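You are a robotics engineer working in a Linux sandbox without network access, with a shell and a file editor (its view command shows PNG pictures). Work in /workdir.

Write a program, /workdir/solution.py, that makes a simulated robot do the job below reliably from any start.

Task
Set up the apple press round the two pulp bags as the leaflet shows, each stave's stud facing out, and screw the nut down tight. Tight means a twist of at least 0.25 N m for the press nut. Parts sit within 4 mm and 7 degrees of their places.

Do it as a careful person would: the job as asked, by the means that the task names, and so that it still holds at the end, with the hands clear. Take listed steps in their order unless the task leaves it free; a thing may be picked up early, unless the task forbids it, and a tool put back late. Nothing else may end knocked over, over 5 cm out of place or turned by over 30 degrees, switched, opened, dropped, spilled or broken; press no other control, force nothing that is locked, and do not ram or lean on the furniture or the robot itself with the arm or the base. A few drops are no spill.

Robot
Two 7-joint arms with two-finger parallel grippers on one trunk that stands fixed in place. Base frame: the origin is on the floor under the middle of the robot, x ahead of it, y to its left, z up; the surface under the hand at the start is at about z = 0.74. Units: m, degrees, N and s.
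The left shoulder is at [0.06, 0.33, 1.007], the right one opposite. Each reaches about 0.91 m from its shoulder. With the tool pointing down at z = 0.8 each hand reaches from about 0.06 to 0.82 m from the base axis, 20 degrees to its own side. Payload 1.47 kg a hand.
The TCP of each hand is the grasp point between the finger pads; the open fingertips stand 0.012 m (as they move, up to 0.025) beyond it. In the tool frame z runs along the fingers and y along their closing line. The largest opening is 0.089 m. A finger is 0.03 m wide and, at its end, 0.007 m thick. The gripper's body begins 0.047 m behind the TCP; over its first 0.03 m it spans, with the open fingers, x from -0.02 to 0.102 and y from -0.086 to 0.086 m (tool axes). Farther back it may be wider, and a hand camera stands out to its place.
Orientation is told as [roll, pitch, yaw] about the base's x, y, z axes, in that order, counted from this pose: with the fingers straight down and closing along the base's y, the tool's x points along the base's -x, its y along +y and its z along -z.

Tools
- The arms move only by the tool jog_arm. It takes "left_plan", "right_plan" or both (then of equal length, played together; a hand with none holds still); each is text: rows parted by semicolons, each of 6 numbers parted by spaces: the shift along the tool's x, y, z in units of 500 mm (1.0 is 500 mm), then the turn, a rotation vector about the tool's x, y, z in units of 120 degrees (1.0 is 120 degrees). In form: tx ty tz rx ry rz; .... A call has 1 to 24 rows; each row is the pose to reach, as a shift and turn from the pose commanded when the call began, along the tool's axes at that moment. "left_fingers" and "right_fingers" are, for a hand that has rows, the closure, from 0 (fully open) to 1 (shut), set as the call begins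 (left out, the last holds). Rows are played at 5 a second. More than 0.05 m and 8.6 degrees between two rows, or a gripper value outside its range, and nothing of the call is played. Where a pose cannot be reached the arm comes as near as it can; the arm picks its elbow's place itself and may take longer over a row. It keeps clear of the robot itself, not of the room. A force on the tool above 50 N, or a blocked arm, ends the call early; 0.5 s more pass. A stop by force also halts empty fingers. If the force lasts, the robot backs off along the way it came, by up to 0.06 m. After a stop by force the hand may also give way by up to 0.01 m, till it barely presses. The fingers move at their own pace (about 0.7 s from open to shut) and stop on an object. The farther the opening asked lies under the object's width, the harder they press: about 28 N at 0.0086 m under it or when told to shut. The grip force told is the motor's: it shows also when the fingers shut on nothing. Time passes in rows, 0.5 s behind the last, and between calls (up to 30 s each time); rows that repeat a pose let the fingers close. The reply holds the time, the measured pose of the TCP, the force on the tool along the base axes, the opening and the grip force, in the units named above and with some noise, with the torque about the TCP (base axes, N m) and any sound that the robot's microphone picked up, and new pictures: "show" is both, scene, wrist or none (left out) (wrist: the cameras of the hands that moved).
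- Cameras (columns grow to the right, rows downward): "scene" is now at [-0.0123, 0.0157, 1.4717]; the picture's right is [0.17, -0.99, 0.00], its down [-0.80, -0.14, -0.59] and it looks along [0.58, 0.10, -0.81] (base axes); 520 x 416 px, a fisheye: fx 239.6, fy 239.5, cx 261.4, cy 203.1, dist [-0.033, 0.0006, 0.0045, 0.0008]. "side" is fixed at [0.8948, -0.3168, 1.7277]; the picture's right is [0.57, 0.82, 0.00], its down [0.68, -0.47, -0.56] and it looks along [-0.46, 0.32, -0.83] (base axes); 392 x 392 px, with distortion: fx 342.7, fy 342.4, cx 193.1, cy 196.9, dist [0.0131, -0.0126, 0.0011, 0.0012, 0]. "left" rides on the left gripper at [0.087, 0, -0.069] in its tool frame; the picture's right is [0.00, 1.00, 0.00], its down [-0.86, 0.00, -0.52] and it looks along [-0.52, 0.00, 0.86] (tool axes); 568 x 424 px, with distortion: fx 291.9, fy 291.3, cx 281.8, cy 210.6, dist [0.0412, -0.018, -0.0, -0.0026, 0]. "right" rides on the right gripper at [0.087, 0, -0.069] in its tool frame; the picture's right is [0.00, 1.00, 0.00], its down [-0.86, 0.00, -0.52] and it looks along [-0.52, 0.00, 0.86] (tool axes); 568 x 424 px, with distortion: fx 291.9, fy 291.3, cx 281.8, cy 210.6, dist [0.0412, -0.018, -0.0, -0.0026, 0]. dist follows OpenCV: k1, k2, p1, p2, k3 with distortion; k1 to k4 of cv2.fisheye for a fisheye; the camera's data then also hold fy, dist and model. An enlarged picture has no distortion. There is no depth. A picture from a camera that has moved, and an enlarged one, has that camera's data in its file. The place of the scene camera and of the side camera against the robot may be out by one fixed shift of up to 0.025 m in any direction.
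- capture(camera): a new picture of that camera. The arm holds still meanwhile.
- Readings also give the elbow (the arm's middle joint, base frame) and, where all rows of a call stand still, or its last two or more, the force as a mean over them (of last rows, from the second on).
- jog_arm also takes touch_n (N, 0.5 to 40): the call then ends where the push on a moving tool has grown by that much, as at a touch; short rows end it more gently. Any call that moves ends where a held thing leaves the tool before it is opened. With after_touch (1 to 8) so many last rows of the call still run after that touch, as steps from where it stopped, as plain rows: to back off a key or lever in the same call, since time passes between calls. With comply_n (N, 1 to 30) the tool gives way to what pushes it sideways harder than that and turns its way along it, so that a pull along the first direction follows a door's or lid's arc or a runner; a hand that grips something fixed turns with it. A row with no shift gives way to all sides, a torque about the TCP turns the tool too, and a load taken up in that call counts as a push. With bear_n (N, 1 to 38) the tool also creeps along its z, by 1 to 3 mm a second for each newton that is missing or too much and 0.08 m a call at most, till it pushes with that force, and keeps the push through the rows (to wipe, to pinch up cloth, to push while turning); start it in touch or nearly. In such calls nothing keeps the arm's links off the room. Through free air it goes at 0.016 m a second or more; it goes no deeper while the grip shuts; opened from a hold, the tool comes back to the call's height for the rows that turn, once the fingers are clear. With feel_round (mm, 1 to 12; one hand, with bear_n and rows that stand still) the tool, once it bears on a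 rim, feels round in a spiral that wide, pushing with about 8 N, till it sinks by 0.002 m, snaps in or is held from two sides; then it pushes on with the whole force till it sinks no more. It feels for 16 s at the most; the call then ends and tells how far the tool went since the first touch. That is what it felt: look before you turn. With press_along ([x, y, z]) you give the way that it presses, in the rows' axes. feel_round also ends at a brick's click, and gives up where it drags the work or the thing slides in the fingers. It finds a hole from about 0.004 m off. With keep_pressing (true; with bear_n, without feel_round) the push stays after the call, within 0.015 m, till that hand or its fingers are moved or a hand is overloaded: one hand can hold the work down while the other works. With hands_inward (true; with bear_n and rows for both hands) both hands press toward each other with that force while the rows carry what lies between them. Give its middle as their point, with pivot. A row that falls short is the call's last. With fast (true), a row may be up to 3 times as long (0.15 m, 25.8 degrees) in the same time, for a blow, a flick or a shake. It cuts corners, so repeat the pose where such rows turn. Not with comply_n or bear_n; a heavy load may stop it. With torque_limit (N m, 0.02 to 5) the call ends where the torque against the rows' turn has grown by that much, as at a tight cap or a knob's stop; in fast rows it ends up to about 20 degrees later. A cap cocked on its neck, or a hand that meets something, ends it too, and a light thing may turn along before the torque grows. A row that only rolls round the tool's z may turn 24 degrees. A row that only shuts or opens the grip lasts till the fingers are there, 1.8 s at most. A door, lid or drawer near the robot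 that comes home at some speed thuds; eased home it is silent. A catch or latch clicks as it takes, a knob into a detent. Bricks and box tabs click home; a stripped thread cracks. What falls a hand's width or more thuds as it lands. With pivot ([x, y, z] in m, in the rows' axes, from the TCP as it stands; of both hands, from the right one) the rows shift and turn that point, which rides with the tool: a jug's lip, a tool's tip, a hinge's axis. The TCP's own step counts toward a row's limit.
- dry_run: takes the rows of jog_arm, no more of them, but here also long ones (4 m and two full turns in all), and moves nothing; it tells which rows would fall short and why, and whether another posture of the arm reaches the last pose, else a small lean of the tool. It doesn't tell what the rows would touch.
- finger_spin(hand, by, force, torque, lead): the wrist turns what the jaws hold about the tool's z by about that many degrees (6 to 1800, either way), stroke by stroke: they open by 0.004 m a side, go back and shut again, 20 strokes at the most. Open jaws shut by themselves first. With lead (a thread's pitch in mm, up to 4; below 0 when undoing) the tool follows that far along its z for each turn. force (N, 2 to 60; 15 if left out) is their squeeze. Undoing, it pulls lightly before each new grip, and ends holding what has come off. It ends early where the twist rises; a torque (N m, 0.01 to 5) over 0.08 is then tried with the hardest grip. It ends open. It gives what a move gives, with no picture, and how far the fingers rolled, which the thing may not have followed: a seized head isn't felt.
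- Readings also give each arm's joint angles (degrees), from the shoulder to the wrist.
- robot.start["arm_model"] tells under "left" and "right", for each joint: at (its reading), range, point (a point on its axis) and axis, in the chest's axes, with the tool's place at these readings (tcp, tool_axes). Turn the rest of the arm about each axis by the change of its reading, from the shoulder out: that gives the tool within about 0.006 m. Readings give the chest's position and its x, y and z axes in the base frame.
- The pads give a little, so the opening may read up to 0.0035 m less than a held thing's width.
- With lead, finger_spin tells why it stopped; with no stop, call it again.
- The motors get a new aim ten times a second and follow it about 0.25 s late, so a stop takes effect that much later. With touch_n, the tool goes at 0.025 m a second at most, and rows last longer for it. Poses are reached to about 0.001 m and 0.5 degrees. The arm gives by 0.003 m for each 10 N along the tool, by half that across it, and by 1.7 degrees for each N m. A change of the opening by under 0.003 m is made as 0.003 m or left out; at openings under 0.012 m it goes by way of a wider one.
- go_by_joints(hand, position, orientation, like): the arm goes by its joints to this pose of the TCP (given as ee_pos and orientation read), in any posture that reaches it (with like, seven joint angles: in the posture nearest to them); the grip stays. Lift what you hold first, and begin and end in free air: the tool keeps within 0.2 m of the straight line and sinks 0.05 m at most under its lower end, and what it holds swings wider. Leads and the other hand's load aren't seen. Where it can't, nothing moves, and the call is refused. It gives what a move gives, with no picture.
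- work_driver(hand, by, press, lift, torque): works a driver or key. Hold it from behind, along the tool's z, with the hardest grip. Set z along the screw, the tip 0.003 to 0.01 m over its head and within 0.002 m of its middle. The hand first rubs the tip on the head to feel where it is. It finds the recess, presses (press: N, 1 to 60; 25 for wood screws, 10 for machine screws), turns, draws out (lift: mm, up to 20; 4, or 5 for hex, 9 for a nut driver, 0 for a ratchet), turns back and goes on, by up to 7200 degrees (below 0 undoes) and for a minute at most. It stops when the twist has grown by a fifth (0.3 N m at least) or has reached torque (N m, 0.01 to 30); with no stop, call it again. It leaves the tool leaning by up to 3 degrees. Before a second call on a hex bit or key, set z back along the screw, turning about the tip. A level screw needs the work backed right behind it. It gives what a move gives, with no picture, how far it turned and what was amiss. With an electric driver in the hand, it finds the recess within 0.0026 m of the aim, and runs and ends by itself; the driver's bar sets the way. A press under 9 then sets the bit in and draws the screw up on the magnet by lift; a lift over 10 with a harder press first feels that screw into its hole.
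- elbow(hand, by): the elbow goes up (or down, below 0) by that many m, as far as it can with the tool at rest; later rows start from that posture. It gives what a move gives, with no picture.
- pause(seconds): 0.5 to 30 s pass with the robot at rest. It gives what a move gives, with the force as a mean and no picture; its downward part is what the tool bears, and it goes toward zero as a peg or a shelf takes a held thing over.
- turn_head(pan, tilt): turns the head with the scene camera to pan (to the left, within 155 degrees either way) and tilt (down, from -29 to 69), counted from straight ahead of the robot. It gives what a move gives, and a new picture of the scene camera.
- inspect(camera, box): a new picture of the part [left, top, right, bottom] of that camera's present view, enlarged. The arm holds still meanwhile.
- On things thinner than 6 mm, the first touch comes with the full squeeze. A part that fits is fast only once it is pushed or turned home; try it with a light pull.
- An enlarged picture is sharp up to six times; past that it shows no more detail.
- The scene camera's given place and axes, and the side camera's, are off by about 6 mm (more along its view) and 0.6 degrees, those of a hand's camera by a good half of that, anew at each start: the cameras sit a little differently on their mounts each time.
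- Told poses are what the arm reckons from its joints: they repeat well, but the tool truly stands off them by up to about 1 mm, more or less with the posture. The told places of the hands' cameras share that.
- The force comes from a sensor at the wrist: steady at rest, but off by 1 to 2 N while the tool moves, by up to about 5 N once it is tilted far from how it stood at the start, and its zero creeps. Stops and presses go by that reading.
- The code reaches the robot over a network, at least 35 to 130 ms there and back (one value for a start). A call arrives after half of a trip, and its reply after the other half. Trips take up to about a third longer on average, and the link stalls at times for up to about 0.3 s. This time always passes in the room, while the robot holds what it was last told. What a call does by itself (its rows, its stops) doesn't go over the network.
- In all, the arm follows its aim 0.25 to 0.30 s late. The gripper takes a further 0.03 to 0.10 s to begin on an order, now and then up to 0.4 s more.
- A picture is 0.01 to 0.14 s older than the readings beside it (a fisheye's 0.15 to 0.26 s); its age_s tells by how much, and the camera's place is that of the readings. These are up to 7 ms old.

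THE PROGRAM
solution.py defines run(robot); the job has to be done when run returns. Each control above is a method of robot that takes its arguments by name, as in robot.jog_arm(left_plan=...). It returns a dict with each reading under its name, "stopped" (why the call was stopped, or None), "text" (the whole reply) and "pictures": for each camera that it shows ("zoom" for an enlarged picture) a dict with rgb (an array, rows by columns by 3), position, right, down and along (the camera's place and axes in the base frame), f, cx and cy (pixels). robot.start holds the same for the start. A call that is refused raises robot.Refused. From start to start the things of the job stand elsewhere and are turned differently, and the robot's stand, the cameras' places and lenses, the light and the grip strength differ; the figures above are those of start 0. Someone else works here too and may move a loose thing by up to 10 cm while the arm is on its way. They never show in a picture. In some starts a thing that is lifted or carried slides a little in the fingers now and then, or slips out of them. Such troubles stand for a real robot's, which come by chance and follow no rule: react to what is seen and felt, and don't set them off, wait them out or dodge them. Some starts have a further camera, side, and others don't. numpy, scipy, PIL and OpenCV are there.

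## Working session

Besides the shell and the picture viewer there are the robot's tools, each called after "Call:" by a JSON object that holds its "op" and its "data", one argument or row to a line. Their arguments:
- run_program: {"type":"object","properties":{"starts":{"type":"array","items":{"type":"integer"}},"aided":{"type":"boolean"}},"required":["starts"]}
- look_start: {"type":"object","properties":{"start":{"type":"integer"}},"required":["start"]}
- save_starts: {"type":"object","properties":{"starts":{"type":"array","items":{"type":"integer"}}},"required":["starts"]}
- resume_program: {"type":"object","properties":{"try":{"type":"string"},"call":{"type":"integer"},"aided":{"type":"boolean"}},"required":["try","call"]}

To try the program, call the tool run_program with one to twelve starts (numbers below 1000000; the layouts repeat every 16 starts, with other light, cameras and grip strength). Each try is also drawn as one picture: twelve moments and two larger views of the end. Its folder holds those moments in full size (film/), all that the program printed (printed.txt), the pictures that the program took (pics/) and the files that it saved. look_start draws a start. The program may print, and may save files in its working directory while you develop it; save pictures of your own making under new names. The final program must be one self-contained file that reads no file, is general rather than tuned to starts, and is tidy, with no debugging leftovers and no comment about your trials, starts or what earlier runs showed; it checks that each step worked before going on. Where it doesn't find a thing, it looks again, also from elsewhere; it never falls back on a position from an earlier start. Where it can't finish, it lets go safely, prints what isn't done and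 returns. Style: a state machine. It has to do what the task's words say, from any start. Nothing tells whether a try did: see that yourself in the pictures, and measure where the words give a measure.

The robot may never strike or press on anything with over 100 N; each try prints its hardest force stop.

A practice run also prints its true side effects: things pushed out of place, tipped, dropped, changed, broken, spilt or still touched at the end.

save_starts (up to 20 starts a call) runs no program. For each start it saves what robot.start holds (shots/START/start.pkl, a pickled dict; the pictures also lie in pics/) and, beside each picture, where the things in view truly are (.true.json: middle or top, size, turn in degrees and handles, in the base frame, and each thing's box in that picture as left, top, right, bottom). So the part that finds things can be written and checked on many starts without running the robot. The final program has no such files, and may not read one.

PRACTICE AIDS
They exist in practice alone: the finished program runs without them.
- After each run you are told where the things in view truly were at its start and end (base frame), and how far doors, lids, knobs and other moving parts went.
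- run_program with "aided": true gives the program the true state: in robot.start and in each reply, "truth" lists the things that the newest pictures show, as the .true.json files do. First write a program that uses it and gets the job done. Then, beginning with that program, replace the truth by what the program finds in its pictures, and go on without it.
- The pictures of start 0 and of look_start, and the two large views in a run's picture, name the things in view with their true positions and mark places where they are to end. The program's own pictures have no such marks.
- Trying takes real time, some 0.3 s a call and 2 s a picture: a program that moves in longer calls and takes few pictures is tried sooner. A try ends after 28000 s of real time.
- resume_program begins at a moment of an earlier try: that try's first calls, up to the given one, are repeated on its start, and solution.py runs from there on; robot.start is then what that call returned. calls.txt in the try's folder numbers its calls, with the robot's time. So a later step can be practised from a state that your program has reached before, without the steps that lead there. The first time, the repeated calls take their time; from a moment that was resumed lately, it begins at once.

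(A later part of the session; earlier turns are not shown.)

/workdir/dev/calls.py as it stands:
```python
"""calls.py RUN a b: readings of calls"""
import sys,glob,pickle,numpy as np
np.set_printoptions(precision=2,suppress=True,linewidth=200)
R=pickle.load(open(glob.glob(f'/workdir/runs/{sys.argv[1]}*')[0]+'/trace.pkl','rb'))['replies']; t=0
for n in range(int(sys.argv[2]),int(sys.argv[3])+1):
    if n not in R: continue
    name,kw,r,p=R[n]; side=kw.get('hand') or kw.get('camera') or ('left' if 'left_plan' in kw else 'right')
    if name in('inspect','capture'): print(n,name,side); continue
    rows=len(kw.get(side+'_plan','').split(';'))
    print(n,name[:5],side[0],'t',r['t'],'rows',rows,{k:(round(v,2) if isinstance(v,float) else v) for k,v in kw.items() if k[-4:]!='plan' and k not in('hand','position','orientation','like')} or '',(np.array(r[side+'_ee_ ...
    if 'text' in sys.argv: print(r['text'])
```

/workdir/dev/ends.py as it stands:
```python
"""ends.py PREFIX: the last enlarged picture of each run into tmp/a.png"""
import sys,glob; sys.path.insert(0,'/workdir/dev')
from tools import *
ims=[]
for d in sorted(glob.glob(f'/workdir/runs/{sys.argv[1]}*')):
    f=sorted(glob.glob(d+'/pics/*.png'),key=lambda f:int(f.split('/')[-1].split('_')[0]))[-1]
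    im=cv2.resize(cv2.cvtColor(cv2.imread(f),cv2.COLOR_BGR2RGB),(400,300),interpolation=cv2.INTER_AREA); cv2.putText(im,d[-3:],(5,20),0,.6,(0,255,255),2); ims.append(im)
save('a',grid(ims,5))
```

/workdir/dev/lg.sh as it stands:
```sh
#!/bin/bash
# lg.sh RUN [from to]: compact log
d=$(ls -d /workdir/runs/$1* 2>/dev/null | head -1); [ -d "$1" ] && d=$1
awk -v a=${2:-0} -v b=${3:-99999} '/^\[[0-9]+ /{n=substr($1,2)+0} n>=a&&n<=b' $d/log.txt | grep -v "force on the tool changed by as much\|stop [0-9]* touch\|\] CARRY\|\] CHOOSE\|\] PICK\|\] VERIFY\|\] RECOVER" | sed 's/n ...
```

Call:
{"op": "run_program", "data": {
  "starts": [500,501,502,503,504,505,506,507,508,509,510,511]
}}

```text
start 500: the program ran to its end; ended at 1166 s after 577 calls; force stops 0; side effects: none; picture: runs/051_start500/film.png
truly, at the start (base frame, m): pulp bag middle [0.352, 0.297, 0.784], turned 85.0 degrees; half plate middle [0.305, 0.436, 0.761], turned 65.0 degrees; pulp bag middle [0.345, 0.216, 0.784], turned -95.0 degrees; half plate middle [0.329, -0.469, 0.761], turned -78.0 degrees; stave middle [0.428, 0.372, 0.749], turned 12.0 degrees; stave middle [0.601, 0.167, 0.746], turned -34.0 degrees; stave middle [0.599, 0.227, 0.747], turned -33.0 degrees; stave middle [0.473, 0.42, 0.746], turned -9.0 degrees; stave middle [0.614, 0.393, 0.753], turned 74.0 degrees; stave middle [0.46, -0.467, 0.746], turned -35.0 degrees; stave middle [0.615, -0.453, 0.746], turned 150.0 degrees; stave middle [0.65, -0.19, 0.748], turned 157.0 degrees; stave middle [0.456, -0.365, 0.746], turned -134.0 degrees; stave middle [0.676, -0.3, 0.746], turned 20.0 degrees; press hoop middle [0.365, -0.257, 0.748], turned -13.0 degrees; bridge block middle [0.255, 0.098, 0.752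], turned 76.0 degrees
truly, at the end (base frame, m): pulp bag middle [0.487, 0.03, 0.816], turned 90.0 degrees; half plate middle [0.485, -0.032, 0.877], turned -90.0 degrees; pulp bag middle [0.485, -0.03, 0.816], turned -91.0 degrees; half plate middle [0.485, 0.032, 0.877], turned 89.0 degrees; stave middle [0.423, -0.021, 0.832], turned -72.0 degrees; stave middle [0.547, -0.021, 0.832], turned 72.0 degrees; stave middle [0.523, -0.053, 0.832], turned 36.0 degrees; stave middle [0.446, 0.053, 0.832], turned -144.0 degrees; stave middle [0.524, 0.052, 0.832], turned 144.0 degrees; stave middle [0.485, 0.066, 0.832], turned 180.0 degrees; stave middle [0.422, 0.02, 0.832], turned -108.0 degrees; stave middle [0.485, -0.065, 0.832], turned 0.0 degrees; stave middle [0.547, 0.02, 0.832], turned 108.0 degrees; stave middle [0.446, -0.053, 0.832], turned -36.0 degrees; press hoop middle [0.485, 0.0, 0.87], turned 89.0 degrees; bridge block middle [0.486, 0.0, 0.91], turned 90.0 degrees
PICK: the right hand missed the hoop
The press is set up and the nut is tight.

start 501: the program ran to its end; ended at 1261 s after 649 calls; force stops 0; side effects: none; picture: runs/051_start501/film.png
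truly, at the start (base frame, m): pulp bag middle [0.37, 0.376, 0.784], turned 90.0 degrees; half plate middle [0.351, 0.566, 0.761], turned -85.0 degrees; pulp bag middle [0.37, 0.294, 0.784], turned -90.0 degrees; half plate middle [0.382, -0.378, 0.761], turned 162.0 degrees; stave middle [0.475, 0.46, 0.746], turned 153.0 degrees; stave middle [0.48, 0.396, 0.747], turned 154.0 degrees; stave middle [0.608, 0.453, 0.746], turned 168.0 degrees; stave middle [0.569, 0.228, 0.746], turned 154.0 degrees; stave middle [0.292, 0.514, 0.746], turned -111.0 degrees; stave middle [0.491, -0.363, 0.746], turned 1.0 degrees; stave middle [0.319, 0.059, 0.746], turned -82.0 degrees; stave middle [0.308, 0.004, 0.796], turned -59.0 degrees; stave middle [0.374, -0.272, 0.746], turned -91.0 degrees; stave middle [0.632, -0.052, 0.746], turned -107.0 degrees; press hoop middle [0.402, -0.138, 0.748], turned -89.0 degrees; bridge block middle [0.265, 0.174, 0.752], turned 96.0 degrees
truly, at the end (base frame, m): pulp bag middle [0.486, 0.131, 0.816], turned 91.0 degrees; half plate middle [0.485, 0.068, 0.877], turned -91.0 degrees; pulp bag middle [0.485, 0.069, 0.816], turned -91.0 degrees; half plate middle [0.484, 0.131, 0.877], turned 90.0 degrees; stave middle [0.485, 0.034, 0.832], turned 0.0 degrees; stave middle [0.524, 0.047, 0.832], turned 36.0 degrees; stave middle [0.485, 0.165, 0.832], turned -180.0 degrees; stave middle [0.547, 0.079, 0.832], turned 72.0 degrees; stave middle [0.447, 0.046, 0.832], turned -36.0 degrees; stave middle [0.523, 0.153, 0.832], turned 144.0 degrees; stave middle [0.423, 0.079, 0.832], turned -72.0 degrees; stave middle [0.547, 0.119, 0.832], turned 108.0 degrees; stave middle [0.423, 0.12, 0.832], turned -108.0 degrees; stave middle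 [0.447, 0.153, 0.832], turned -145.0 degrees; press hoop middle [0.484, 0.099, 0.87], turned -91.0 degrees; bridge block middle [0.485, 0.099, 0.91], turned 90.0 degrees
LINE_UP: the stave has slid too far in the fingers
LOOK: the half plate is not where it was
The press is set up and the nut is tight.

start 502: the program ran to its end; ended at 1382 s after 675 calls; force stops 0; side effects: none; picture: runs/051_start502/film.png
truly, at the start (base frame, m): pulp bag middle [0.42, 0.376, 0.784], turned 90.0 degrees; half plate middle [0.418, 0.563, 0.761], turned -166.0 degrees; pulp bag middle [0.42, 0.294, 0.784], turned -90.0 degrees; half plate middle [0.412, -0.337, 0.761], turned -18.0 degrees; stave middle [0.554, 0.546, 0.746], turned 131.0 degrees; stave middle [0.654, 0.527, 0.746], turned -153.0 degrees; stave middle [0.682, 0.435, 0.746], turned 82.0 degrees; stave middle [0.487, 0.23, 0.746], turned 138.0 degrees; stave middle [0.652, 0.361, 0.746], turned -27.0 degrees; stave middle [0.508, -0.375, 0.746], turned -137.0 degrees; stave middle [0.687, -0.242, 0.746], turned 179.0 degrees; stave middle [0.424, -0.042, 0.754], turned -179.0 degrees; stave middle [0.639, -0.074, 0.746], turned 18.0 degrees; stave middle [0.379, -0.239, 0.746], turned 59.0 degrees; press hoop middle [0.435, -0.135, 0.748], turned 0.0 degrees; bridge block middle [0.325, 0.149, 0.752], turned -147.0 degrees
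truly, at the end (base frame, m): pulp bag middle [0.536, 0.131, 0.816], turned 90.0 degrees; half plate middle [0.536, 0.131, 0.877], turned 90.0 degrees; pulp bag middle [0.535, 0.07, 0.816], turned -91.0 degrees; half plate middle [0.534, 0.069, 0.877], turned -90.0 degrees; stave middle [0.535, 0.166, 0.832], turned -180.0 degrees; stave middle [0.472, 0.121, 0.832], turned -108.0 degrees; stave middle [0.497, 0.047, 0.832], turned -36.0 degrees; stave middle [0.574, 0.047, 0.832], turned 36.0 degrees; stave middle [0.497, 0.153, 0.832], turned -143.0 degrees; stave middle [0.573, 0.153, 0.832], turned 144.0 degrees; stave middle [0.473, 0.079, 0.832], turned -72.0 degrees; stave middle [0.597, 0.12, 0.832], turned 108.0 degrees; stave middle [0.597, 0.08, 0.832], turned 72.0 degrees; stave middle [0.534, 0.035, 0.832], turned 0.0 degrees; press hoop middle [0.534, 0.1, 0.87], turned -90.0 degrees; bridge block middle [0.534, 0.1, 0.91], turned -91.0 degrees
SEAT: the right arm fell short
SEAT: the stave stopped 19 mm over its seat
LINE_UP: the stave has slid too far in the fingers
LOOK: the stave has less room than it seemed
The press is set up and the nut is tight.

start 503: the program ran to its end; ended at 1162 s after 583 calls; force stops 0; side effects: none; picture: runs/051_start503/film.png
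truly, at the start (base frame, m): pulp bag middle [0.374, 0.24, 0.784], turned 87.0 degrees; half plate middle [0.382, 0.429, 0.761], turned 172.0 degrees; pulp bag middle [0.37, 0.159, 0.784], turned -93.0 degrees; half plate middle [0.324, -0.478, 0.761], turned -172.0 degrees; stave middle [0.676, 0.328, 0.796], turned 15.0 degrees; stave middle [0.287, 0.255, 0.749], turned -15.0 degrees; stave middle [0.455, 0.134, 0.746], turned 169.0 degrees; stave middle [0.544, 0.426, 0.746], turned -95.0 degrees; stave middle [0.623, 0.132, 0.746], turned -171.0 degrees; stave middle [0.629, -0.173, 0.746], turned -113.0 degrees; stave middle [0.54, -0.411, 0.746], turned 170.0 degrees; stave middle [0.436, -0.506, 0.746], turned 38.0 degrees; stave middle [0.675, -0.276, 0.746], turned -162.0 degrees; stave middle [0.475, -0.412, 0.746], turned -18.0 degrees; press hoop middle [0.431, -0.289, 0.748], turned 2.0 degrees; bridge block middle [0.357, 0.045, 0.752], turned -100.0 degrees
truly, at the end (base frame, m): pulp bag middle [0.536, -0.021, 0.816], turned 90.0 degrees; half plate middle [0.535, -0.019, 0.877], turned 90.0 degrees; pulp bag middle [0.536, -0.08, 0.816], turned -91.0 degrees; half plate middle [0.535, -0.081, 0.877], turned -90.0 degrees; stave middle [0.472, -0.03, 0.832], turned -108.0 degrees; stave middle [0.597, -0.07, 0.832], turned 72.0 degrees; stave middle [0.573, -0.103, 0.832], turned 36.0 degrees; stave middle [0.597, -0.03, 0.832], turned 108.0 degrees; stave middle [0.497, -0.104, 0.832], turned -36.0 degrees; stave middle [0.473, -0.07, 0.832], turned -72.0 degrees; stave middle [0.535, -0.116, 0.832], turned 0.0 degrees; stave middle [0.535, 0.015, 0.832], turned -180.0 degrees; stave middle [0.573, 0.003, 0.832], turned 144.0 degrees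; stave middle [0.497, 0.003, 0.832], turned -144.0 degrees; press hoop middle [0.534, -0.05, 0.87], turned 90.0 degrees; bridge block middle [0.535, -0.05, 0.91], turned -90.0 degrees
PICK: the left hand missed the half plate
The press is set up and the nut is tight.

start 504: the program ran to its end; ended at 1336 s after 658 calls; force stops 0; side effects: none; picture: runs/051_start504/film.png
truly, at the start (base frame, m): pulp bag middle [0.42, 0.226, 0.784], turned 90.0 degrees; half plate middle [0.465, 0.405, 0.761], turned 131.0 degrees; pulp bag middle [0.42, 0.144, 0.784], turned -90.0 degrees; half plate middle [0.426, -0.529, 0.761], turned 175.0 degrees; stave middle [0.618, 0.376, 0.746], turned 67.0 degrees; stave middle [0.361, 0.373, 0.746], turned 33.0 degrees; stave middle [0.336, 0.243, 0.751], turned 17.0 degrees; stave middle [0.394, 0.082, 0.746], turned -100.0 degrees; stave middle [0.361, 0.295, 0.751], turned 45.0 degrees; stave middle [0.617, -0.447, 0.764], turned -104.0 degrees; stave middle [0.555, -0.523, 0.746], turned 8.0 degrees; stave middle [0.641, -0.207, 0.746], turned 36.0 degrees; stave middle [0.443, -0.386, 0.748], turned 63.0 degrees; stave middle [0.724, -0.416, 0.746], turned 142.0 degrees; press hoop middle [0.401, -0.264, 0.748], turned 3.0 degrees; bridge block middle [0.345, 0.01, 0.752], turned -90.0 degrees
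truly, at the end (base frame, m): pulp bag middle [0.537, -0.021, 0.816], turned 90.0 degrees; half plate middle [0.535, -0.019, 0.877], turned 90.0 degrees; pulp bag middle [0.534, -0.08, 0.816], turned -90.0 degrees; half plate middle [0.535, -0.081, 0.877], turned -90.0 degrees; stave middle [0.597, -0.07, 0.832], turned 72.0 degrees; stave middle [0.597, -0.031, 0.832], turned 108.0 degrees; stave middle [0.535, -0.115, 0.832], turned 0.0 degrees; stave middle [0.573, -0.103, 0.832], turned 36.0 degrees; stave middle [0.497, -0.104, 0.832], turned -36.0 degrees; stave middle [0.472, -0.03, 0.832], turned -108.0 degrees; stave middle [0.534, 0.016, 0.832], turned -180.0 degrees; stave middle [0.573, 0.003, 0.832], turned 144.0 degrees; stave middle [0.472, -0.07, 0.832], turned -72.0 degrees; stave middle [0.497, 0.003, 0.832], turned -144.0 degrees; press hoop middle [0.534, -0.05, 0.87], turned 90.0 degrees; bridge block middle [0.535, -0.05, 0.91], turned -90.0 degrees
INSPECT: the stud was not on the side that was looked at
LINE_UP: the stave has slid too far in the fingers
PICK: the right hand missed the half plate
The press is set up and the nut is tight.

start 505: the program ran to its end; ended at 1264 s after 639 calls; force stops 0; side effects: none; picture: runs/051_start505/film.png
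truly, at the start (base frame, m): pulp bag middle [0.43, 0.265, 0.784], turned 94.0 degrees; half plate middle [0.448, 0.443, 0.761], turned -4.0 degrees; pulp bag middle [0.436, 0.184, 0.784], turned -86.0 degrees; half plate middle [0.392, -0.563, 0.761], turned -49.0 degrees; stave middle [0.648, 0.366, 0.746], turned 81.0 degrees; stave middle [0.668, 0.32, 0.747], turned -82.0 degrees; stave middle [0.319, 0.129, 0.746], turned 176.0 degrees; stave middle [0.382, 0.394, 0.746], turned -118.0 degrees; stave middle [0.531, 0.09, 0.746], turned -5.0 degrees; stave middle [0.308, -0.106, 0.752], turned 65.0 degrees; stave middle [0.308, -0.261, 0.752], turned -83.0 degrees; stave middle [0.657, -0.402, 0.749], turned 76.0 degrees; stave middle [0.425, -0.438, 0.746], turned -80.0 degrees; stave middle [0.553, -0.511, 0.746], turned 144.0 degrees; press hoop middle [0.429, -0.277, 0.748], turned 9.0 degrees; bridge block middle [0.34, 0.053, 0.752], turned -176.0 degrees
truly, at the end (base frame, m): pulp bag middle [0.536, -0.02, 0.816], turned 90.0 degrees; half plate middle [0.536, -0.082, 0.877], turned -90.0 degrees; pulp bag middle [0.534, -0.08, 0.816], turned -90.0 degrees; half plate middle [0.536, -0.019, 0.877], turned 90.0 degrees; stave middle [0.473, -0.071, 0.832], turned -72.0 degrees; stave middle [0.496, -0.103, 0.832], turned -36.0 degrees; stave middle [0.535, 0.015, 0.832], turned -180.0 degrees; stave middle [0.573, -0.103, 0.832], turned 36.0 degrees; stave middle [0.597, -0.07, 0.832], turned 73.0 degrees; stave middle [0.573, 0.003, 0.832], turned 144.0 degrees; stave middle [0.497, 0.003, 0.832], turned -144.0 degrees; stave middle [0.473, -0.031, 0.832], turned -108.0 degrees; stave middle [0.598, -0.03, 0.832], turned 108.0 degrees; stave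 middle [0.535, -0.116, 0.832], turned 0.0 degrees; press hoop middle [0.536, -0.051, 0.87], turned 90.0 degrees; bridge block middle [0.535, -0.05, 0.91], turned 90.0 degrees
PICK: the stave left the left hand
HAND_OVER: the stave has slid in the fingers
CHOOSE: no washer is in sight
The press is set up and the nut is tight.

start 506: the program ran to its end; ended at 1147 s after 588 calls; force stops 0; side effects: none; picture: runs/051_start506/film.png
truly, at the start (base frame, m): pulp bag middle [0.37, 0.376, 0.784], turned 90.0 degrees; half plate middle [0.373, 0.615, 0.761], turned 113.0 degrees; pulp bag middle [0.37, 0.294, 0.784], turned -90.0 degrees; half plate middle [0.437, -0.329, 0.761], turned -86.0 degrees; stave middle [0.439, 0.239, 0.746], turned -81.0 degrees; stave middle [0.485, 0.469, 0.747], turned 145.0 degrees; stave middle [0.402, 0.541, 0.746], turned -4.0 degrees; stave middle [0.291, 0.483, 0.746], turned -8.0 degrees; stave middle [0.609, 0.241, 0.746], turned 16.0 degrees; stave middle [0.317, -0.03, 0.746], turned 21.0 degrees; stave middle [0.415, -0.405, 0.746], turned 118.0 degrees; stave middle [0.636, -0.287, 0.746], turned 26.0 degrees; stave middle [0.492, -0.385, 0.746], turned -30.0 degrees; stave middle [0.585, -0.152, 0.746], turned -2.0 degrees; press hoop middle [0.382, -0.164, 0.748], turned 88.0 degrees; bridge block middle [0.297, 0.165, 0.752], turned -66.0 degrees
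truly, at the end (base frame, m): pulp bag middle [0.487, 0.131, 0.816], turned 90.0 degrees; half plate middle [0.485, 0.131, 0.877], turned 90.0 degrees; pulp bag middle [0.486, 0.07, 0.816], turned -93.0 degrees; half plate middle [0.486, 0.068, 0.877], turned -90.0 degrees; stave middle [0.547, 0.08, 0.832], turned 72.0 degrees; stave middle [0.485, 0.034, 0.832], turned 0.0 degrees; stave middle [0.547, 0.12, 0.832], turned 108.0 degrees; stave middle [0.447, 0.046, 0.832], turned -36.0 degrees; stave middle [0.485, 0.165, 0.832], turned 180.0 degrees; stave middle [0.423, 0.12, 0.832], turned -108.0 degrees; stave middle [0.447, 0.153, 0.832], turned -144.0 degrees; stave middle [0.524, 0.153, 0.832], turned 144.0 degrees; stave middle [0.423, 0.079, 0.832], turned -72.0 degrees; stave middle [0.524, 0.047, 0.832], turned 36.0 degrees; press hoop middle [0.486, 0.1, 0.87], turned 90.0 degrees; bridge block middle [0.485, 0.1, 0.91], turned -90.0 degrees
The press is set up and the nut is tight.

start 507: the program ran to its end; ended at 1125 s after 563 calls; force stops 0; side effects: none; picture: runs/051_start507/film.png
truly, at the start (base frame, m): pulp bag middle [0.383, 0.302, 0.784], turned 84.0 degrees; half plate middle [0.54, 0.482, 0.761], turned -5.0 degrees; pulp bag middle [0.375, 0.221, 0.784], turned -96.0 degrees; half plate middle [0.48, -0.476, 0.761], turned -174.0 degrees; stave middle [0.381, 0.448, 0.746], turned -153.0 degrees; stave middle [0.403, 0.489, 0.746], turned 21.0 degrees; stave middle [0.631, 0.402, 0.748], turned 23.0 degrees; stave middle [0.525, 0.149, 0.746], turned -24.0 degrees; stave middle [0.641, 0.285, 0.746], turned -14.0 degrees; stave middle [0.639, -0.193, 0.747], turned -13.0 degrees; stave middle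 [0.655, -0.42, 0.746], turned -25.0 degrees; stave middle [0.384, -0.46, 0.746], turned 56.0 degrees; stave middle [0.389, -0.527, 0.746], turned 71.0 degrees; stave middle [0.669, -0.254, 0.746], turned 170.0 degrees; press hoop middle [0.427, -0.242, 0.748], turned 12.0 degrees; bridge block middle [0.33, 0.086, 0.752], turned -33.0 degrees
truly, at the end (base frame, m): pulp bag middle [0.536, 0.03, 0.816], turned 90.0 degrees; half plate middle [0.535, 0.031, 0.877], turned 90.0 degrees; pulp bag middle [0.535, -0.03, 0.816], turned -91.0 degrees; half plate middle [0.535, -0.031, 0.877], turned -90.0 degrees; stave middle [0.597, -0.021, 0.832], turned 72.0 degrees; stave middle [0.573, -0.054, 0.832], turned 36.0 degrees; stave middle [0.535, -0.066, 0.832], turned 0.0 degrees; stave middle [0.597, 0.02, 0.832], turned 108.0 degrees; stave middle [0.472, 0.02, 0.832], turned -108.0 degrees; stave middle [0.496, -0.053, 0.832], turned -36.0 degrees; stave middle [0.574, 0.052, 0.832], turned 144.0 degrees; stave middle [0.497, 0.053, 0.832], turned -144.0 degrees; stave middle [0.534, 0.065, 0.832], turned -180.0 degrees; stave middle [0.473, -0.02, 0.832], turned -72.0 degrees; press hoop middle [0.534, -0.001, 0.87], turned 90.0 degrees; bridge block middle [0.536, 0.0, 0.91], turned -90.0 degrees
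The press is set up and the nut is tight.

start 508: the program ran to its end; ended at 1196 s after 605 calls; force stops 0; side effects: none; picture: runs/051_start508/film.png
truly, at the start (base frame, m): pulp bag middle [0.39, 0.289, 0.784], turned 89.0 degrees; half plate middle [0.35, 0.485, 0.761], turned 26.0 degrees; pulp bag middle [0.388, 0.208, 0.784], turned -91.0 degrees; half plate middle [0.335, -0.458, 0.761], turned -56.0 degrees; stave middle [0.5, 0.364, 0.746], turned 173.0 degrees; stave middle [0.585, 0.435, 0.746], turned 54.0 degrees; stave middle [0.494, 0.247, 0.754], turned 142.0 degrees; stave middle [0.498, 0.139, 0.777], turned 171.0 degrees; stave middle [0.3, 0.309, 0.749], turned -25.0 degrees; stave middle [0.602, -0.296, 0.746], turned 161.0 degrees; stave middle [0.558, -0.139, 0.768], turned 93.0 degrees; stave middle [0.465, -0.466, 0.746], turned -170.0 degrees; stave middle [0.529, -0.381, 0.796], turned 179.0 degrees; stave middle [0.618, -0.164, 0.748], turned 165.0 degrees; press hoop middle [0.353, -0.263, 0.748], turned 0.0 degrees; bridge block middle [0.262, 0.063, 0.752], turned -90.0 degrees
truly, at the end (base frame, m): pulp bag middle [0.486, 0.03, 0.816], turned 90.0 degrees; half plate middle [0.485, -0.032, 0.877], turned -90.0 degrees; pulp bag middle [0.486, -0.029, 0.816], turned -91.0 degrees; half plate middle [0.485, 0.03, 0.877], turned 90.0 degrees; stave middle [0.423, 0.02, 0.832], turned -108.0 degrees; stave middle [0.523, -0.054, 0.832], turned 36.0 degrees; stave middle [0.485, 0.065, 0.832], turned 180.0 degrees; stave middle [0.423, -0.02, 0.832], turned -72.0 degrees; stave middle [0.547, -0.02, 0.832], turned 72.0 degrees; stave middle [0.447, 0.053, 0.832], turned -145.0 degrees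; stave middle [0.446, -0.053, 0.832], turned -36.0 degrees; stave middle [0.523, 0.053, 0.832], turned 144.0 degrees; stave middle [0.547, 0.02, 0.832], turned 109.0 degrees; stave middle [0.485, -0.066, 0.832], turned 1.0 degrees; press hoop middle [0.484, 0.0, 0.87], turned 90.0 degrees; bridge block middle [0.486, -0.001, 0.91], turned -90.0 degrees
CHOOSE: no half plate is in sight
The press is set up and the nut is tight.

start 509: the program ran to its end; ended at 1296 s after 620 calls; force stops 0; side effects: none; picture: runs/051_start509/film.png
truly, at the start (base frame, m): pulp bag middle [0.395, 0.294, 0.784], turned 77.0 degrees; half plate middle [0.346, 0.463, 0.761], turned 77.0 degrees; pulp bag middle [0.376, 0.214, 0.784], turned -103.0 degrees; half plate middle [0.446, -0.491, 0.761], turned 11.0 degrees; stave middle [0.6, 0.454, 0.746], turned 44.0 degrees; stave middle [0.641, 0.439, 0.796], turned -45.0 degrees; stave middle [0.621, 0.022, 0.746], turned -28.0 degrees; stave middle [0.615, 0.336, 0.746], turned 177.0 degrees; stave middle [0.29, 0.016, 0.746], turned -110.0 degrees; stave middle [0.614, -0.314, 0.746], turned -176.0 degrees; stave middle [0.329, -0.345, 0.746], turned -38.0 degrees; stave middle [0.609, -0.15, 0.746], turned -17.0 degrees; stave middle [0.604, -0.453, 0.748], turned 15.0 degrees; stave middle [0.396, -0.338, 0.752], turned -24.0 degrees; press hoop middle [0.39, -0.229, 0.748], turned -6.0 degrees; bridge block middle [0.28, 0.094, 0.752], turned 90.0 degrees
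truly, at the end (base frame, m): pulp bag middle [0.485, 0.029, 0.816], turned 91.0 degrees; half plate middle [0.485, -0.032, 0.877], turned -90.0 degrees; pulp bag middle [0.485, -0.031, 0.816], turned -91.0 degrees; half plate middle [0.486, 0.03, 0.877], turned 90.0 degrees; stave middle [0.523, -0.054, 0.832], turned 36.0 degrees; stave middle [0.446, 0.052, 0.832], turned -145.0 degrees; stave middle [0.423, 0.019, 0.832], turned -108.0 degrees; stave middle [0.547, -0.022, 0.832], turned 72.0 degrees; stave middle [0.446, -0.054, 0.832], turned -36.0 degrees; stave middle [0.547, 0.02, 0.832], turned 108.0 degrees; stave middle [0.423, -0.021, 0.832], turned -72.0 degrees; stave middle [0.523, 0.052, 0.832], turned 144.0 degrees; stave middle [0.484, -0.066, 0.832], turned 0.0 degrees; stave middle [0.485, 0.064, 0.832], turned 179.0 degrees; press hoop middle [0.484, -0.001, 0.87], turned 90.0 degrees; bridge block middle [0.484, -0.001, 0.91], turned 90.0 degrees
LOOK: the stave is not where it was
LOOK: the stave has less room than it seemed
HAND_OVER: the stave has slid in the fingers
The press is set up and the nut is tight.

start 510: the program ran to its end; ended at 1399 s after 667 calls; force stops 0; side effects: none; picture: runs/051_start510/film.png
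truly, at the start (base frame, m): pulp bag middle [0.37, 0.276, 0.784], turned 90.0 degrees; half plate middle [0.334, 0.468, 0.761], turned 163.0 degrees; pulp bag middle [0.37, 0.194, 0.784], turned -90.0 degrees; half plate middle [0.386, -0.415, 0.761], turned 126.0 degrees; stave middle [0.276, 0.187, 0.746], turned 168.0 degrees; stave middle [0.457, 0.327, 0.746], turned -5.0 degrees; stave middle [0.57, 0.471, 0.746], turned -2.0 degrees; stave middle [0.659, 0.341, 0.748], turned -118.0 degrees; stave middle [0.501, 0.462, 0.746], turned -29.0 degrees; stave middle [0.505, -0.135, 0.746], turned 115.0 degrees; stave middle [0.251, -0.229, 0.746], turned -175.0 degrees; stave middle [0.586, -0.09, 0.746], turned 170.0 degrees; stave middle [0.617, -0.359, 0.746], turned -124.0 degrees; stave middle [0.55, -0.438, 0.746], turned 123.0 degrees; press hoop middle [0.385, -0.235, 0.748], turned 0.0 degrees; bridge block middle [0.286, 0.021, 0.752], turned 53.0 degrees
truly, at the end (base frame, m): pulp bag middle [0.485, 0.029, 0.816], turned 91.0 degrees; half plate middle [0.485, 0.031, 0.877], turned 90.0 degrees; pulp bag middle [0.486, -0.03, 0.816], turned -91.0 degrees; half plate middle [0.484, -0.031, 0.877], turned -90.0 degrees; stave middle [0.547, -0.021, 0.832], turned 72.0 degrees; stave middle [0.446, 0.052, 0.832], turned -144.0 degrees; stave middle [0.485, 0.065, 0.832], turned -180.0 degrees; stave middle [0.447, -0.053, 0.832], turned -36.0 degrees; stave middle [0.523, 0.053, 0.832], turned 144.0 degrees; stave middle [0.485, -0.065, 0.832], turned 0.0 degrees; stave middle [0.423, -0.021, 0.832], turned -72.0 degrees; stave middle [0.523, -0.053, 0.832], turned 36.0 degrees; stave middle [0.547, 0.021, 0.832], turned 108.0 degrees; stave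 middle [0.422, 0.02, 0.832], turned -108.0 degrees; press hoop middle [0.485, 0.001, 0.87], turned 90.0 degrees; bridge block middle [0.485, 0.0, 0.91], turned 90.0 degrees
PICK: the left hand missed the stave
PICK: the stave left the left hand
The press is set up and the nut is tight.

start 511: the program ran to its end; ended at 1411 s after 637 calls; force stops 0; side effects: none; picture: runs/051_start511/film.png
truly, at the start (base frame, m): pulp bag middle [0.472, 0.213, 0.784], turned 85.0 degrees; half plate middle [0.508, 0.381, 0.761], turned 12.0 degrees; pulp bag middle [0.465, 0.132, 0.784], turned -95.0 degrees; half plate middle [0.456, -0.541, 0.761], turned -144.0 degrees; stave middle [0.367, 0.16, 0.749], turned -162.0 degrees; stave middle [0.631, 0.342, 0.746], turned -125.0 degrees; stave middle [0.413, 0.337, 0.746], turned 148.0 degrees; stave middle [0.34, 0.103, 0.745], turned 58.0 degrees; stave middle [0.715, -0.139, 0.746], turned -12.0 degrees; stave middle [0.425, -0.187, 0.746], turned 155.0 degrees; stave middle [0.54, -0.478, 0.746], turned -39.0 degrees; stave middle [0.544, -0.4, 0.748], turned 106.0 degrees; stave middle [0.689, -0.413, 0.748], turned 16.0 degrees; stave middle [0.595, -0.368, 0.796], turned -20.0 degrees; press hoop middle [0.442, -0.328, 0.748], turned -24.0 degrees; bridge block middle [0.378, 0.005, 0.752], turned -95.0 degrees
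truly, at the end (base frame, m): pulp bag middle [0.584, -0.02, 0.816], turned 89.0 degrees; half plate middle [0.585, -0.082, 0.877], turned -90.0 degrees; pulp bag middle [0.583, -0.081, 0.816], turned -89.0 degrees; half plate middle [0.586, -0.018, 0.877], turned 90.0 degrees; stave middle [0.647, -0.07, 0.832], turned 73.0 degrees; stave middle [0.523, -0.03, 0.832], turned -108.0 degrees; stave middle [0.586, 0.015, 0.832], turned 179.0 degrees; stave middle [0.546, -0.104, 0.832], turned -36.0 degrees; stave middle [0.523, -0.071, 0.832], turned -72.0 degrees; stave middle [0.546, 0.003, 0.832], turned -145.0 degrees; stave middle [0.647, -0.031, 0.832], turned 108.0 degrees; stave middle [0.586, -0.115, 0.832], turned 0.0 degrees; stave middle [0.624, -0.103, 0.832], turned 37.0 degrees; stave middle [0.623, 0.003, 0.832], turned 144.0 degrees; press hoop middle [0.584, -0.051, 0.87], turned 89.0 degrees; bridge block middle [0.586, -0.051, 0.91], turned -90.0 degrees
PICK: the left hand missed the stave
The press is set up and the nut is tight.
```

```bash
cd /workdir; python3 dev/ends.py 051; python3 dev/drops.py 051 2>&1 | tail -30; ls runs/051_start500
```

```text
051_start505 stave PICK jog_arm call 82 grip 81 dt 1.4 from [-148.  441.   27.] via [-148.  441.   27.] to [-148.  441.  111.] stopped in row 5 (left hand): 
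051_start510 stave PICK jog_arm call 262 grip 261 dt 2.1 from [-233. -227.   37.] via [-233. -227.   37.] to [-136. -227.   95.] stopped in row 8 (left hand): 
calls.txt
film
film.png
log.txt
pics
printed.txt
solution.py
trace.pkl
```

View /workdir/tmp/a.png

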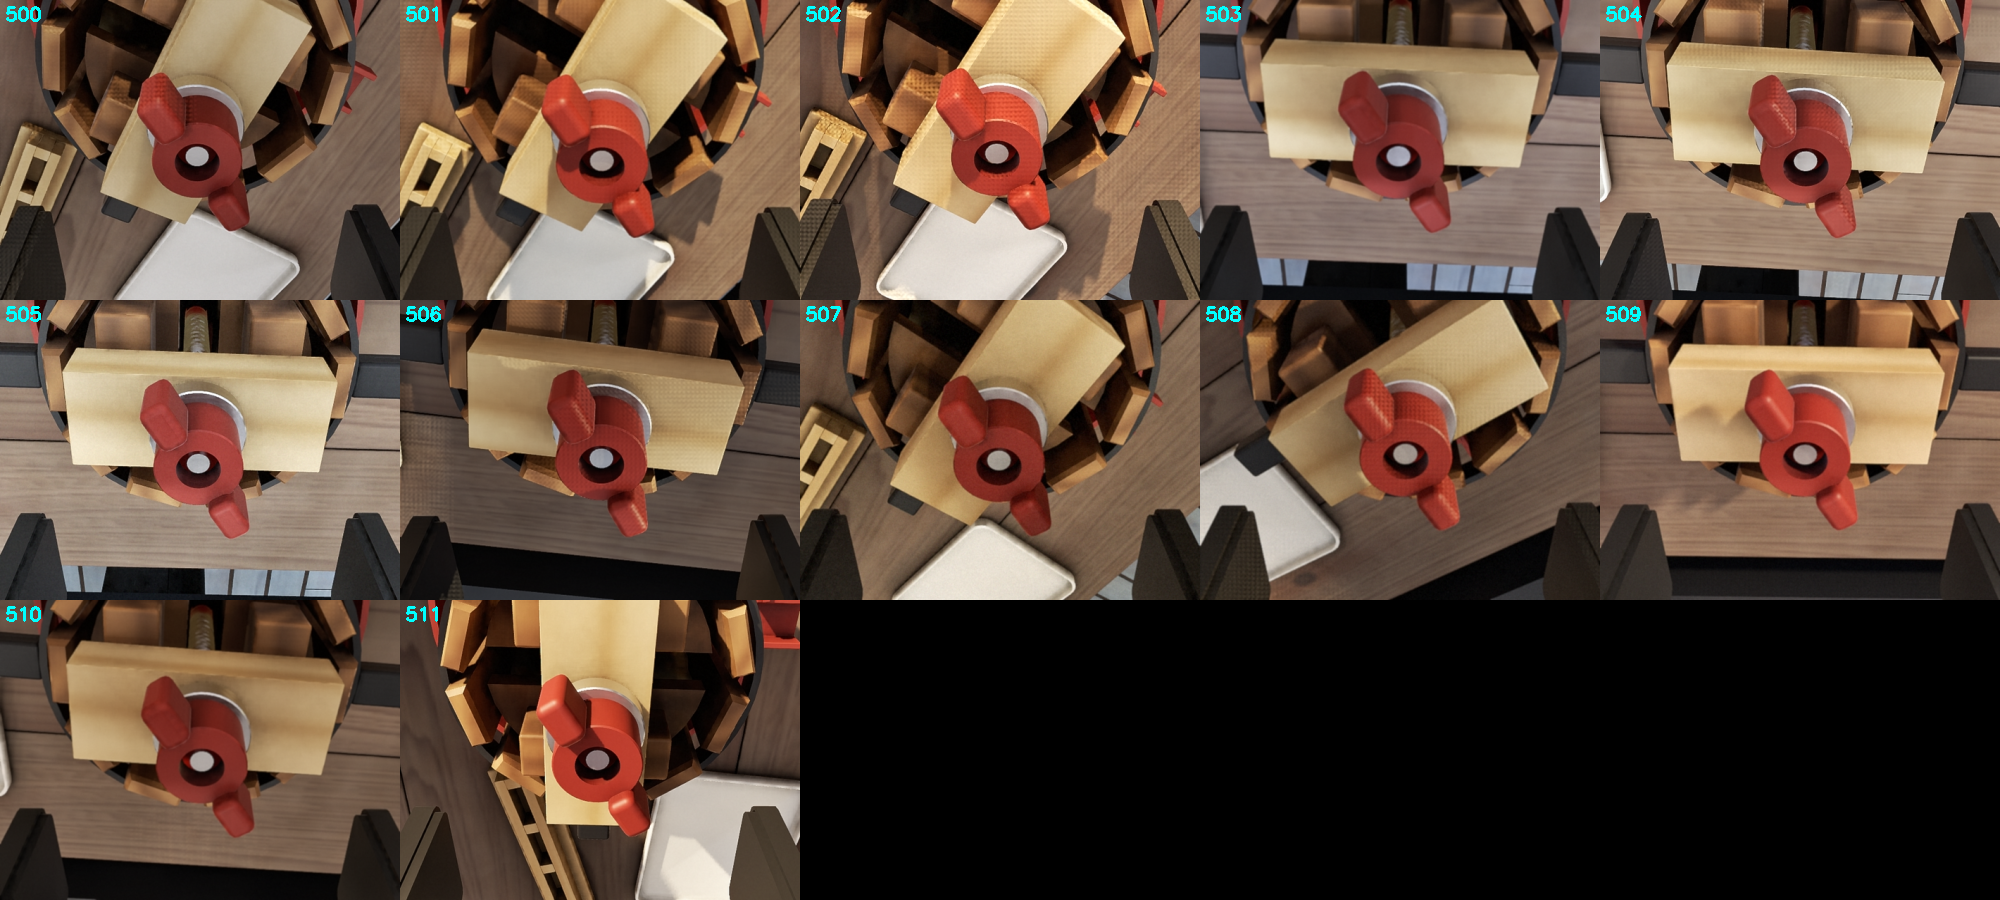

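```bash
cd /workdir; cat dev/sb.sh; W=170 bash dev/sb.sh 051_start502 9 7 | cut -c1-190
```

```text
#!/bin/bash
# sb.sh RUN [before after]: log round each setback
W=${W:-150} /workdir/dev/lg.sh $1 | grep -B${2:-4} -A${3:-2} SETBACK | head -n ${N:-40}
 press press base q 0.696 n 211.0 [-1.1 0.8 -0.1 -0. -0. 0. ]
[266 t=552,141] INSPECT 
 load stave q 0.903 n 117.0 [0.3 -2.6 -0.9 0.5 -0.4 -0.2]
 stud True flip 0 [0.9 0.09 nan nan]
[270 t=563,141] LINE_UP Placing r stave at [437 -86 949] tip [503 47 893] z [-0.28 0.21 -0.94] o0.02 seat 6
 load stave q 0.815 n 79.0 [-0.1 4.7 -2.9 2.3 0.1 0.1]
 press press base q 0.687 n 223.0 [0.3 0.1 -0.1 0. 0. 0.1]
[274 t=572,142] SEAT 
 feel True [-10.1 -1.7 -25.3 -0. -0.2 -0.1] [0.1 0.3 -0.1 -0.02 -0.02 0.02]
 SETBACK the right arm fell short
[280 t=598,143] LINE_UP Placing r stave at [495 50 974] tip [501 48 893] z [-0.3 0.22 -0.93] o0.02 seat 6
 load stave q 0.814 n 81.0 [0.1 0.3 -3.5 -0.6 -0.2 -0.1]
 press press base q 0.682 n 215.0 [-0.3 0.1 -0.1 -0. 0. -0. ]
[283 t=603,144] SEAT 
 feel True [-9.3 -2.1 -27.1 -0.1 -0.1 -0.2] [-0.1 -0.1 -0.3 -0.06 0.04 0.03]
 SETBACK the stave stopped 19 mm over its seat
[289 t=629,145] HAND_OVER HandOver r stave at [495 50 974] tip [435 -148 935] z [-0.17 0.99 -0.03]
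 load stave q 0.853 n 119.0 [0.6 -3.9 -1.3 -2.7 -0.7 0.2]
 stud True flip 0 [0.76 0.18 0.06 0.06]
 ease [-0.2 -0.3 0.3 0. 0.1 0.1] [-0.1 -0.3 0. ]
 grip 10.0 [-0.2 -0.1 -0.1] [0.2 1.1 -0.8]
[299 t=648,149] HAND_OVER HandOver l stave at [436 -87 945] tip [466 345 940] z [-0.5 -0.87 -0.02]
 load stave q 0.825 n 116.0 [-1. -1.7 -1.4 -0.3 0.1 -0.2]
--
 grip 10.0 [-0.1 -0.7 -0.3] [0.2 0.7 -1.6]
[381 t=819,170] HAND_OVER HandOver l stave at [431 -91 950] tip [403 -38 974] z [0.44 -0.74 -0.52]
 load stave q 0.83 n 119.0 [-0.1 -0.3 -0.2 0.5 -0.1 0. ]
 stud True flip 0 [0.72 0.05 0.09 0.26]
 ease [0.1 0.2 -1.3 0.3 0.3 -0.1] [0.2 0.8 -1.1]
 grip 10.0 [0.2 0.9 -0.9] [0.3 -0.8 -0.6]
[387 t=829,170] LINE_UP Placing r stave at [431 -91 950] tip [591 76 894] z [0.11 0.34 -0.94] o0.02 seat 9
 load stave q 0.797 n 104.0 [-0.1 2.4 -0. 3.9 -0.2 0.5]
 press press base q 0.757 n 173.0 [0. -0. -0. -0. 0. 0.1]
 SETBACK the stave has slid too far in the fingers
[395 t=846,172] HAND_OVER HandOver r stave at [617 74 967] tip [464 -141 934] z [-0.51 0.86 -0.02]
 REFUSED go_by_joints it found no way there; nothing moved
 load stave q 0.828 n 119.0 [-0.1 2.5 -2. -2.9 0. 0.1]
 stud True flip 0 [0.79 0.03 0.12 0. ]
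 ease [0.4 -0.3 -0.1 -0.1 0. 0.1] [0. -0.4 -0.3]
 grip 10.0 [0.6 -0.3 -0.3] [-0.2 0.7 -1.6]
```

```bash
cd /workdir; W=170 bash dev/lg.sh 051_start502 245 320 | cut -c1-170; python3 dev/calls.py 051_start502 274 290 | cut -c1-330
```

```text
[245 t=511,136] LOOK Pick l stave at [682 436 746] tip [-20 0 -4] z [0.07 0.03 -1. ] o0.039 way 2
 stud False flip 0 [nan nan 0.09 0.04]
 refit stave True q 0.898 c 0.996 n 101.0 [-0.1 0.1 -0.1 0.2 -0.1 -0. ]
 ease [0.6 0.3 -0. 0.1 0.1 -0.2] [-0.1 -0.5 -0.2]
 grip 30.0 [-0.4 -0.4 -0.2] [-0.4 0.2 -0.2]
[252 t=524,139] HAND_OVER HandOver l stave at [682 435 866] tip [425 -73 954] z [0.5 -0.78 -0.36]
 load stave q 0.815 n 106.0 [2.6 0.2 -1.8 -0.1 0.3 0.3]
 stud True flip 0 [0.73 -0.03 nan 0.03]
 ease [0.2 -0.2 -0.2 -0.3 -0. -0. ] [-0.3 0.2 -0.2]
 grip 10.0 [-0.5 0.3 -0.1] [0.3 -0.8 -0.4]
[261 t=543,140] LINE_UP Placing r stave at [439 -94 947] tip [503 47 893] z [-0.29 0.21 -0.93] o0.02 seat 6
 load stave q 0.799 n 83.0 [-0.2 -0. -0. -0.1 0.2 0.1]
 press press base q 0.696 n 211.0 [-1.1 0.8 -0.1 -0. -0. 0. ]
[266 t=552,141] INSPECT 
 load stave q 0.903 n 117.0 [0.3 -2.6 -0.9 0.5 -0.4 -0.2]
 stud True flip 0 [0.9 0.09 nan nan]
[270 t=563,141] LINE_UP Placing r stave at [437 -86 949] tip [503 47 893] z [-0.28 0.21 -0.94] o0.02 seat 6
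 load stave q 0.815 n 79.0 [-0.1 4.7 -2.9 2.3 0.1 0.1]
 press press base q 0.687 n 223.0 [0.3 0.1 -0.1 0. 0. 0.1]
[274 t=572,142] SEAT 
 feel True [-10.1 -1.7 -25.3 -0. -0.2 -0.1] [0.1 0.3 -0.1 -0.02 -0.02 0.02]
 SETBACK the right arm fell short
[280 t=598,143] LINE_UP Placing r stave at [495 50 974] tip [501 48 893] z [-0.3 0.22 -0.93] o0.02 seat 6
 load stave q 0.814 n 81.0 [0.1 0.3 -3.5 -0.6 -0.2 -0.1]
 press press base q 0.682 n 215.0 [-0.3 0.1 -0.1 -0. 0. -0. ]
[283 t=603,144] SEAT 
 feel True [-9.3 -2.1 -27.1 -0.1 -0.1 -0.2] [-0.1 -0.1 -0.3 -0.06 0.04 0.03]
 SETBACK the stave stopped 19 mm over its seat
[289 t=629,145] HAND_OVER HandOver r stave at [495 50 974] tip [435 -148 935] z [-0.17 0.99 -0.03]
 load stave q 0.853 n 119.0 [0.6 -3.9 -1.3 -2.7 -0.7 0.2]
 stud True flip 0 [0.76 0.18 0.06 0.06]
 ease [-0.2 -0.3 0.3 0. 0.1 0.1] [-0.1 -0.3 0. ]
 grip 10.0 [-0.2 -0.1 -0.1] [0.2 1.1 -0.8]
[299 t=648,149] HAND_OVER HandOver l stave at [436 -87 945] tip [466 345 940] z [-0.5 -0.87 -0.02]
 load stave q 0.825 n 116.0 [-1. -1.7 -1.4 -0.3 0.1 -0.2]
 stud True flip 0 [0.75 0.01 0.14 0.01]
 ease [0.3 -0.4 -0.3 0. 0.1 -0.3] [-0.1 0.5 -0.7]
 grip 10.0 [-1.1 0.9 -0.8] [1. -0.8 0. ]
[310 t=673,149] LINE_UP Placing r stave at [435 293 951] tip [493 52 893] z [0.29 -0.21 -0.93] o0.02 seat 6
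 load stave q 0.816 n 83.0 [1.3 1. 0. -0.4 -0.1 1.2]
 press press base q 0.799 n 189.0 [-0.2 -0.2 -0. 0. -0. 0. ]
[315 t=682,150] SEAT 
 feel True [-2.9 1.2 -7.7 0. -0.2 0.4] [-0.4 0.7 -0.4 0.08 -0.13 0.07]
 seated stave True q 0.736 n 85.0 [0.5 0.9 0.4 0.6 -0.1 -0.5]
[320 t=690,152] LOOK Pick r stave at [379 -239 747] tip [-20 0 -4] z [0.03 -0.1 -0.99] o0.039 way 2
 stud False flip 0 [nan nan 0.02 0.15]
 refit stave True q 0.868 c 0.996 n 92.0 [-0.7 -0.5 -1.7 -0.1 0. 0. ]
274 inspect right
275 jog_a r t 574.5 rows 6  [501.6  48.4 920.8] [  0.1 -21.7 143.8] F [ 0.   0.2 -0.7] M [-0.05  0.    0.03] w 0.01 
276 jog_a r t 576.0 rows 11 {'touch_n': 5} [501.2  48.1 912.1] [  0.  -21.9 143.9] F [ 0.1  0.3 -0.1] M [-0.02 -0.02  0.02] w 0.01 stopped in row 5 (right hand): the force on the tool changed
277 jog_a r t 593.2 rows 2 {'bear_n': 8, 'feel_round': 3} [501.7  50.4 909.9] [  0.2 -21.9 143.3] F [-0.4 -2.1  8.6] M [-0.24  0.1   0.07] w 0.01 
278 jog_a r t 594.8 rows 5  [499.8  50.1 915. ] [  0.3 -21.9 143.4] F [ 0.3 -1.1 -1.5] M [-0.06  0.03  0.02] w 0.01 
279 pause r t 595.8 rows 1 {'seconds': 0.5} [499.9  50.1 915. ] [  0.3 -21.9 143.3] F [ 0.3 -0.9 -1.2] M [-0.08  0.04  0.04] w 0.01 
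280 jog_a r t 598.4 rows 10  [ 499.8   49.9 1035.2] [  0.2 -22.  143.4] F [-0.5  0.4 -0.7] M [-0.07 -0.05  0.02] w 0.01 
281 go_by r t 600.6 rows 1  [ 488.3   29.7 1025.7] [ -0.1 -21.7 144. ] F [-0.3  0.  -0.7] M [-0.03 -0.02  0.  ] w 0.01 
282 jog_a r t 602.9 rows 9  [487.9  30.7 920.7] [  0.  -21.7 143.5] F [-0.3  0.1 -1. ] M [-0.02 -0.02  0.02] w 0.01 
283 inspect right
284 jog_a r t 605.3 rows 6  [499.3  49.9 920. ] [  0.1 -19.6 144. ] F [-0.3  0.  -0.8] M [ 0.   -0.02  0.01] w 0.01 
285 jog_a r t 606.8 rows 11 {'touch_n': 5} [499.4  49.6 912.7] [ -0.1 -19.6 144.1] F [-0.1 -0.1 -0.3] M [-0.06  0.04  0.03] w 0.01 stopped in row 4 (right hand): the force on the tool changed
286 jog_a r t 623.9 rows 2 {'bear_n': 8, 'feel_round': 3} [500.2  51.  911. ] [  0.  -19.5 142.8] F [ 0.1 -2.2  8.3] M [-0.24  0.09  0.05] w 0.01 
287 jog_a r t 625.5 rows 5  [498.7  51.5 914.3] [  0.2 -19.2 143.2] F [ 0.1 -0.8 -1. ] M [-0.16 -0.02  0.04] w 0.01 
288 pause r t 626.5 rows 1 {'seconds': 0.5} [498.6  51.5 914.3] [  0.2 -19.2 143.2] F [ 0.1 -0.8 -1.1] M [-0.17 -0.03  0.04] w 0.01 
289 jog_a r t 629.2 rows 10  [ 498.5   51.9 1034.6] [  0.1 -19.4 143.3] F [-0.2  0.3 -1.2] M [-0.04  0.    0.02] w 0.01 
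290 go_by r t 632.6 rows 1  [ 454.5  -64.3 1010.1] [ -55.1  -15.6 -145.8] F [ 0.7  0.  -1.4] M [0.   0.12 0.1 ] w 0.01 
```

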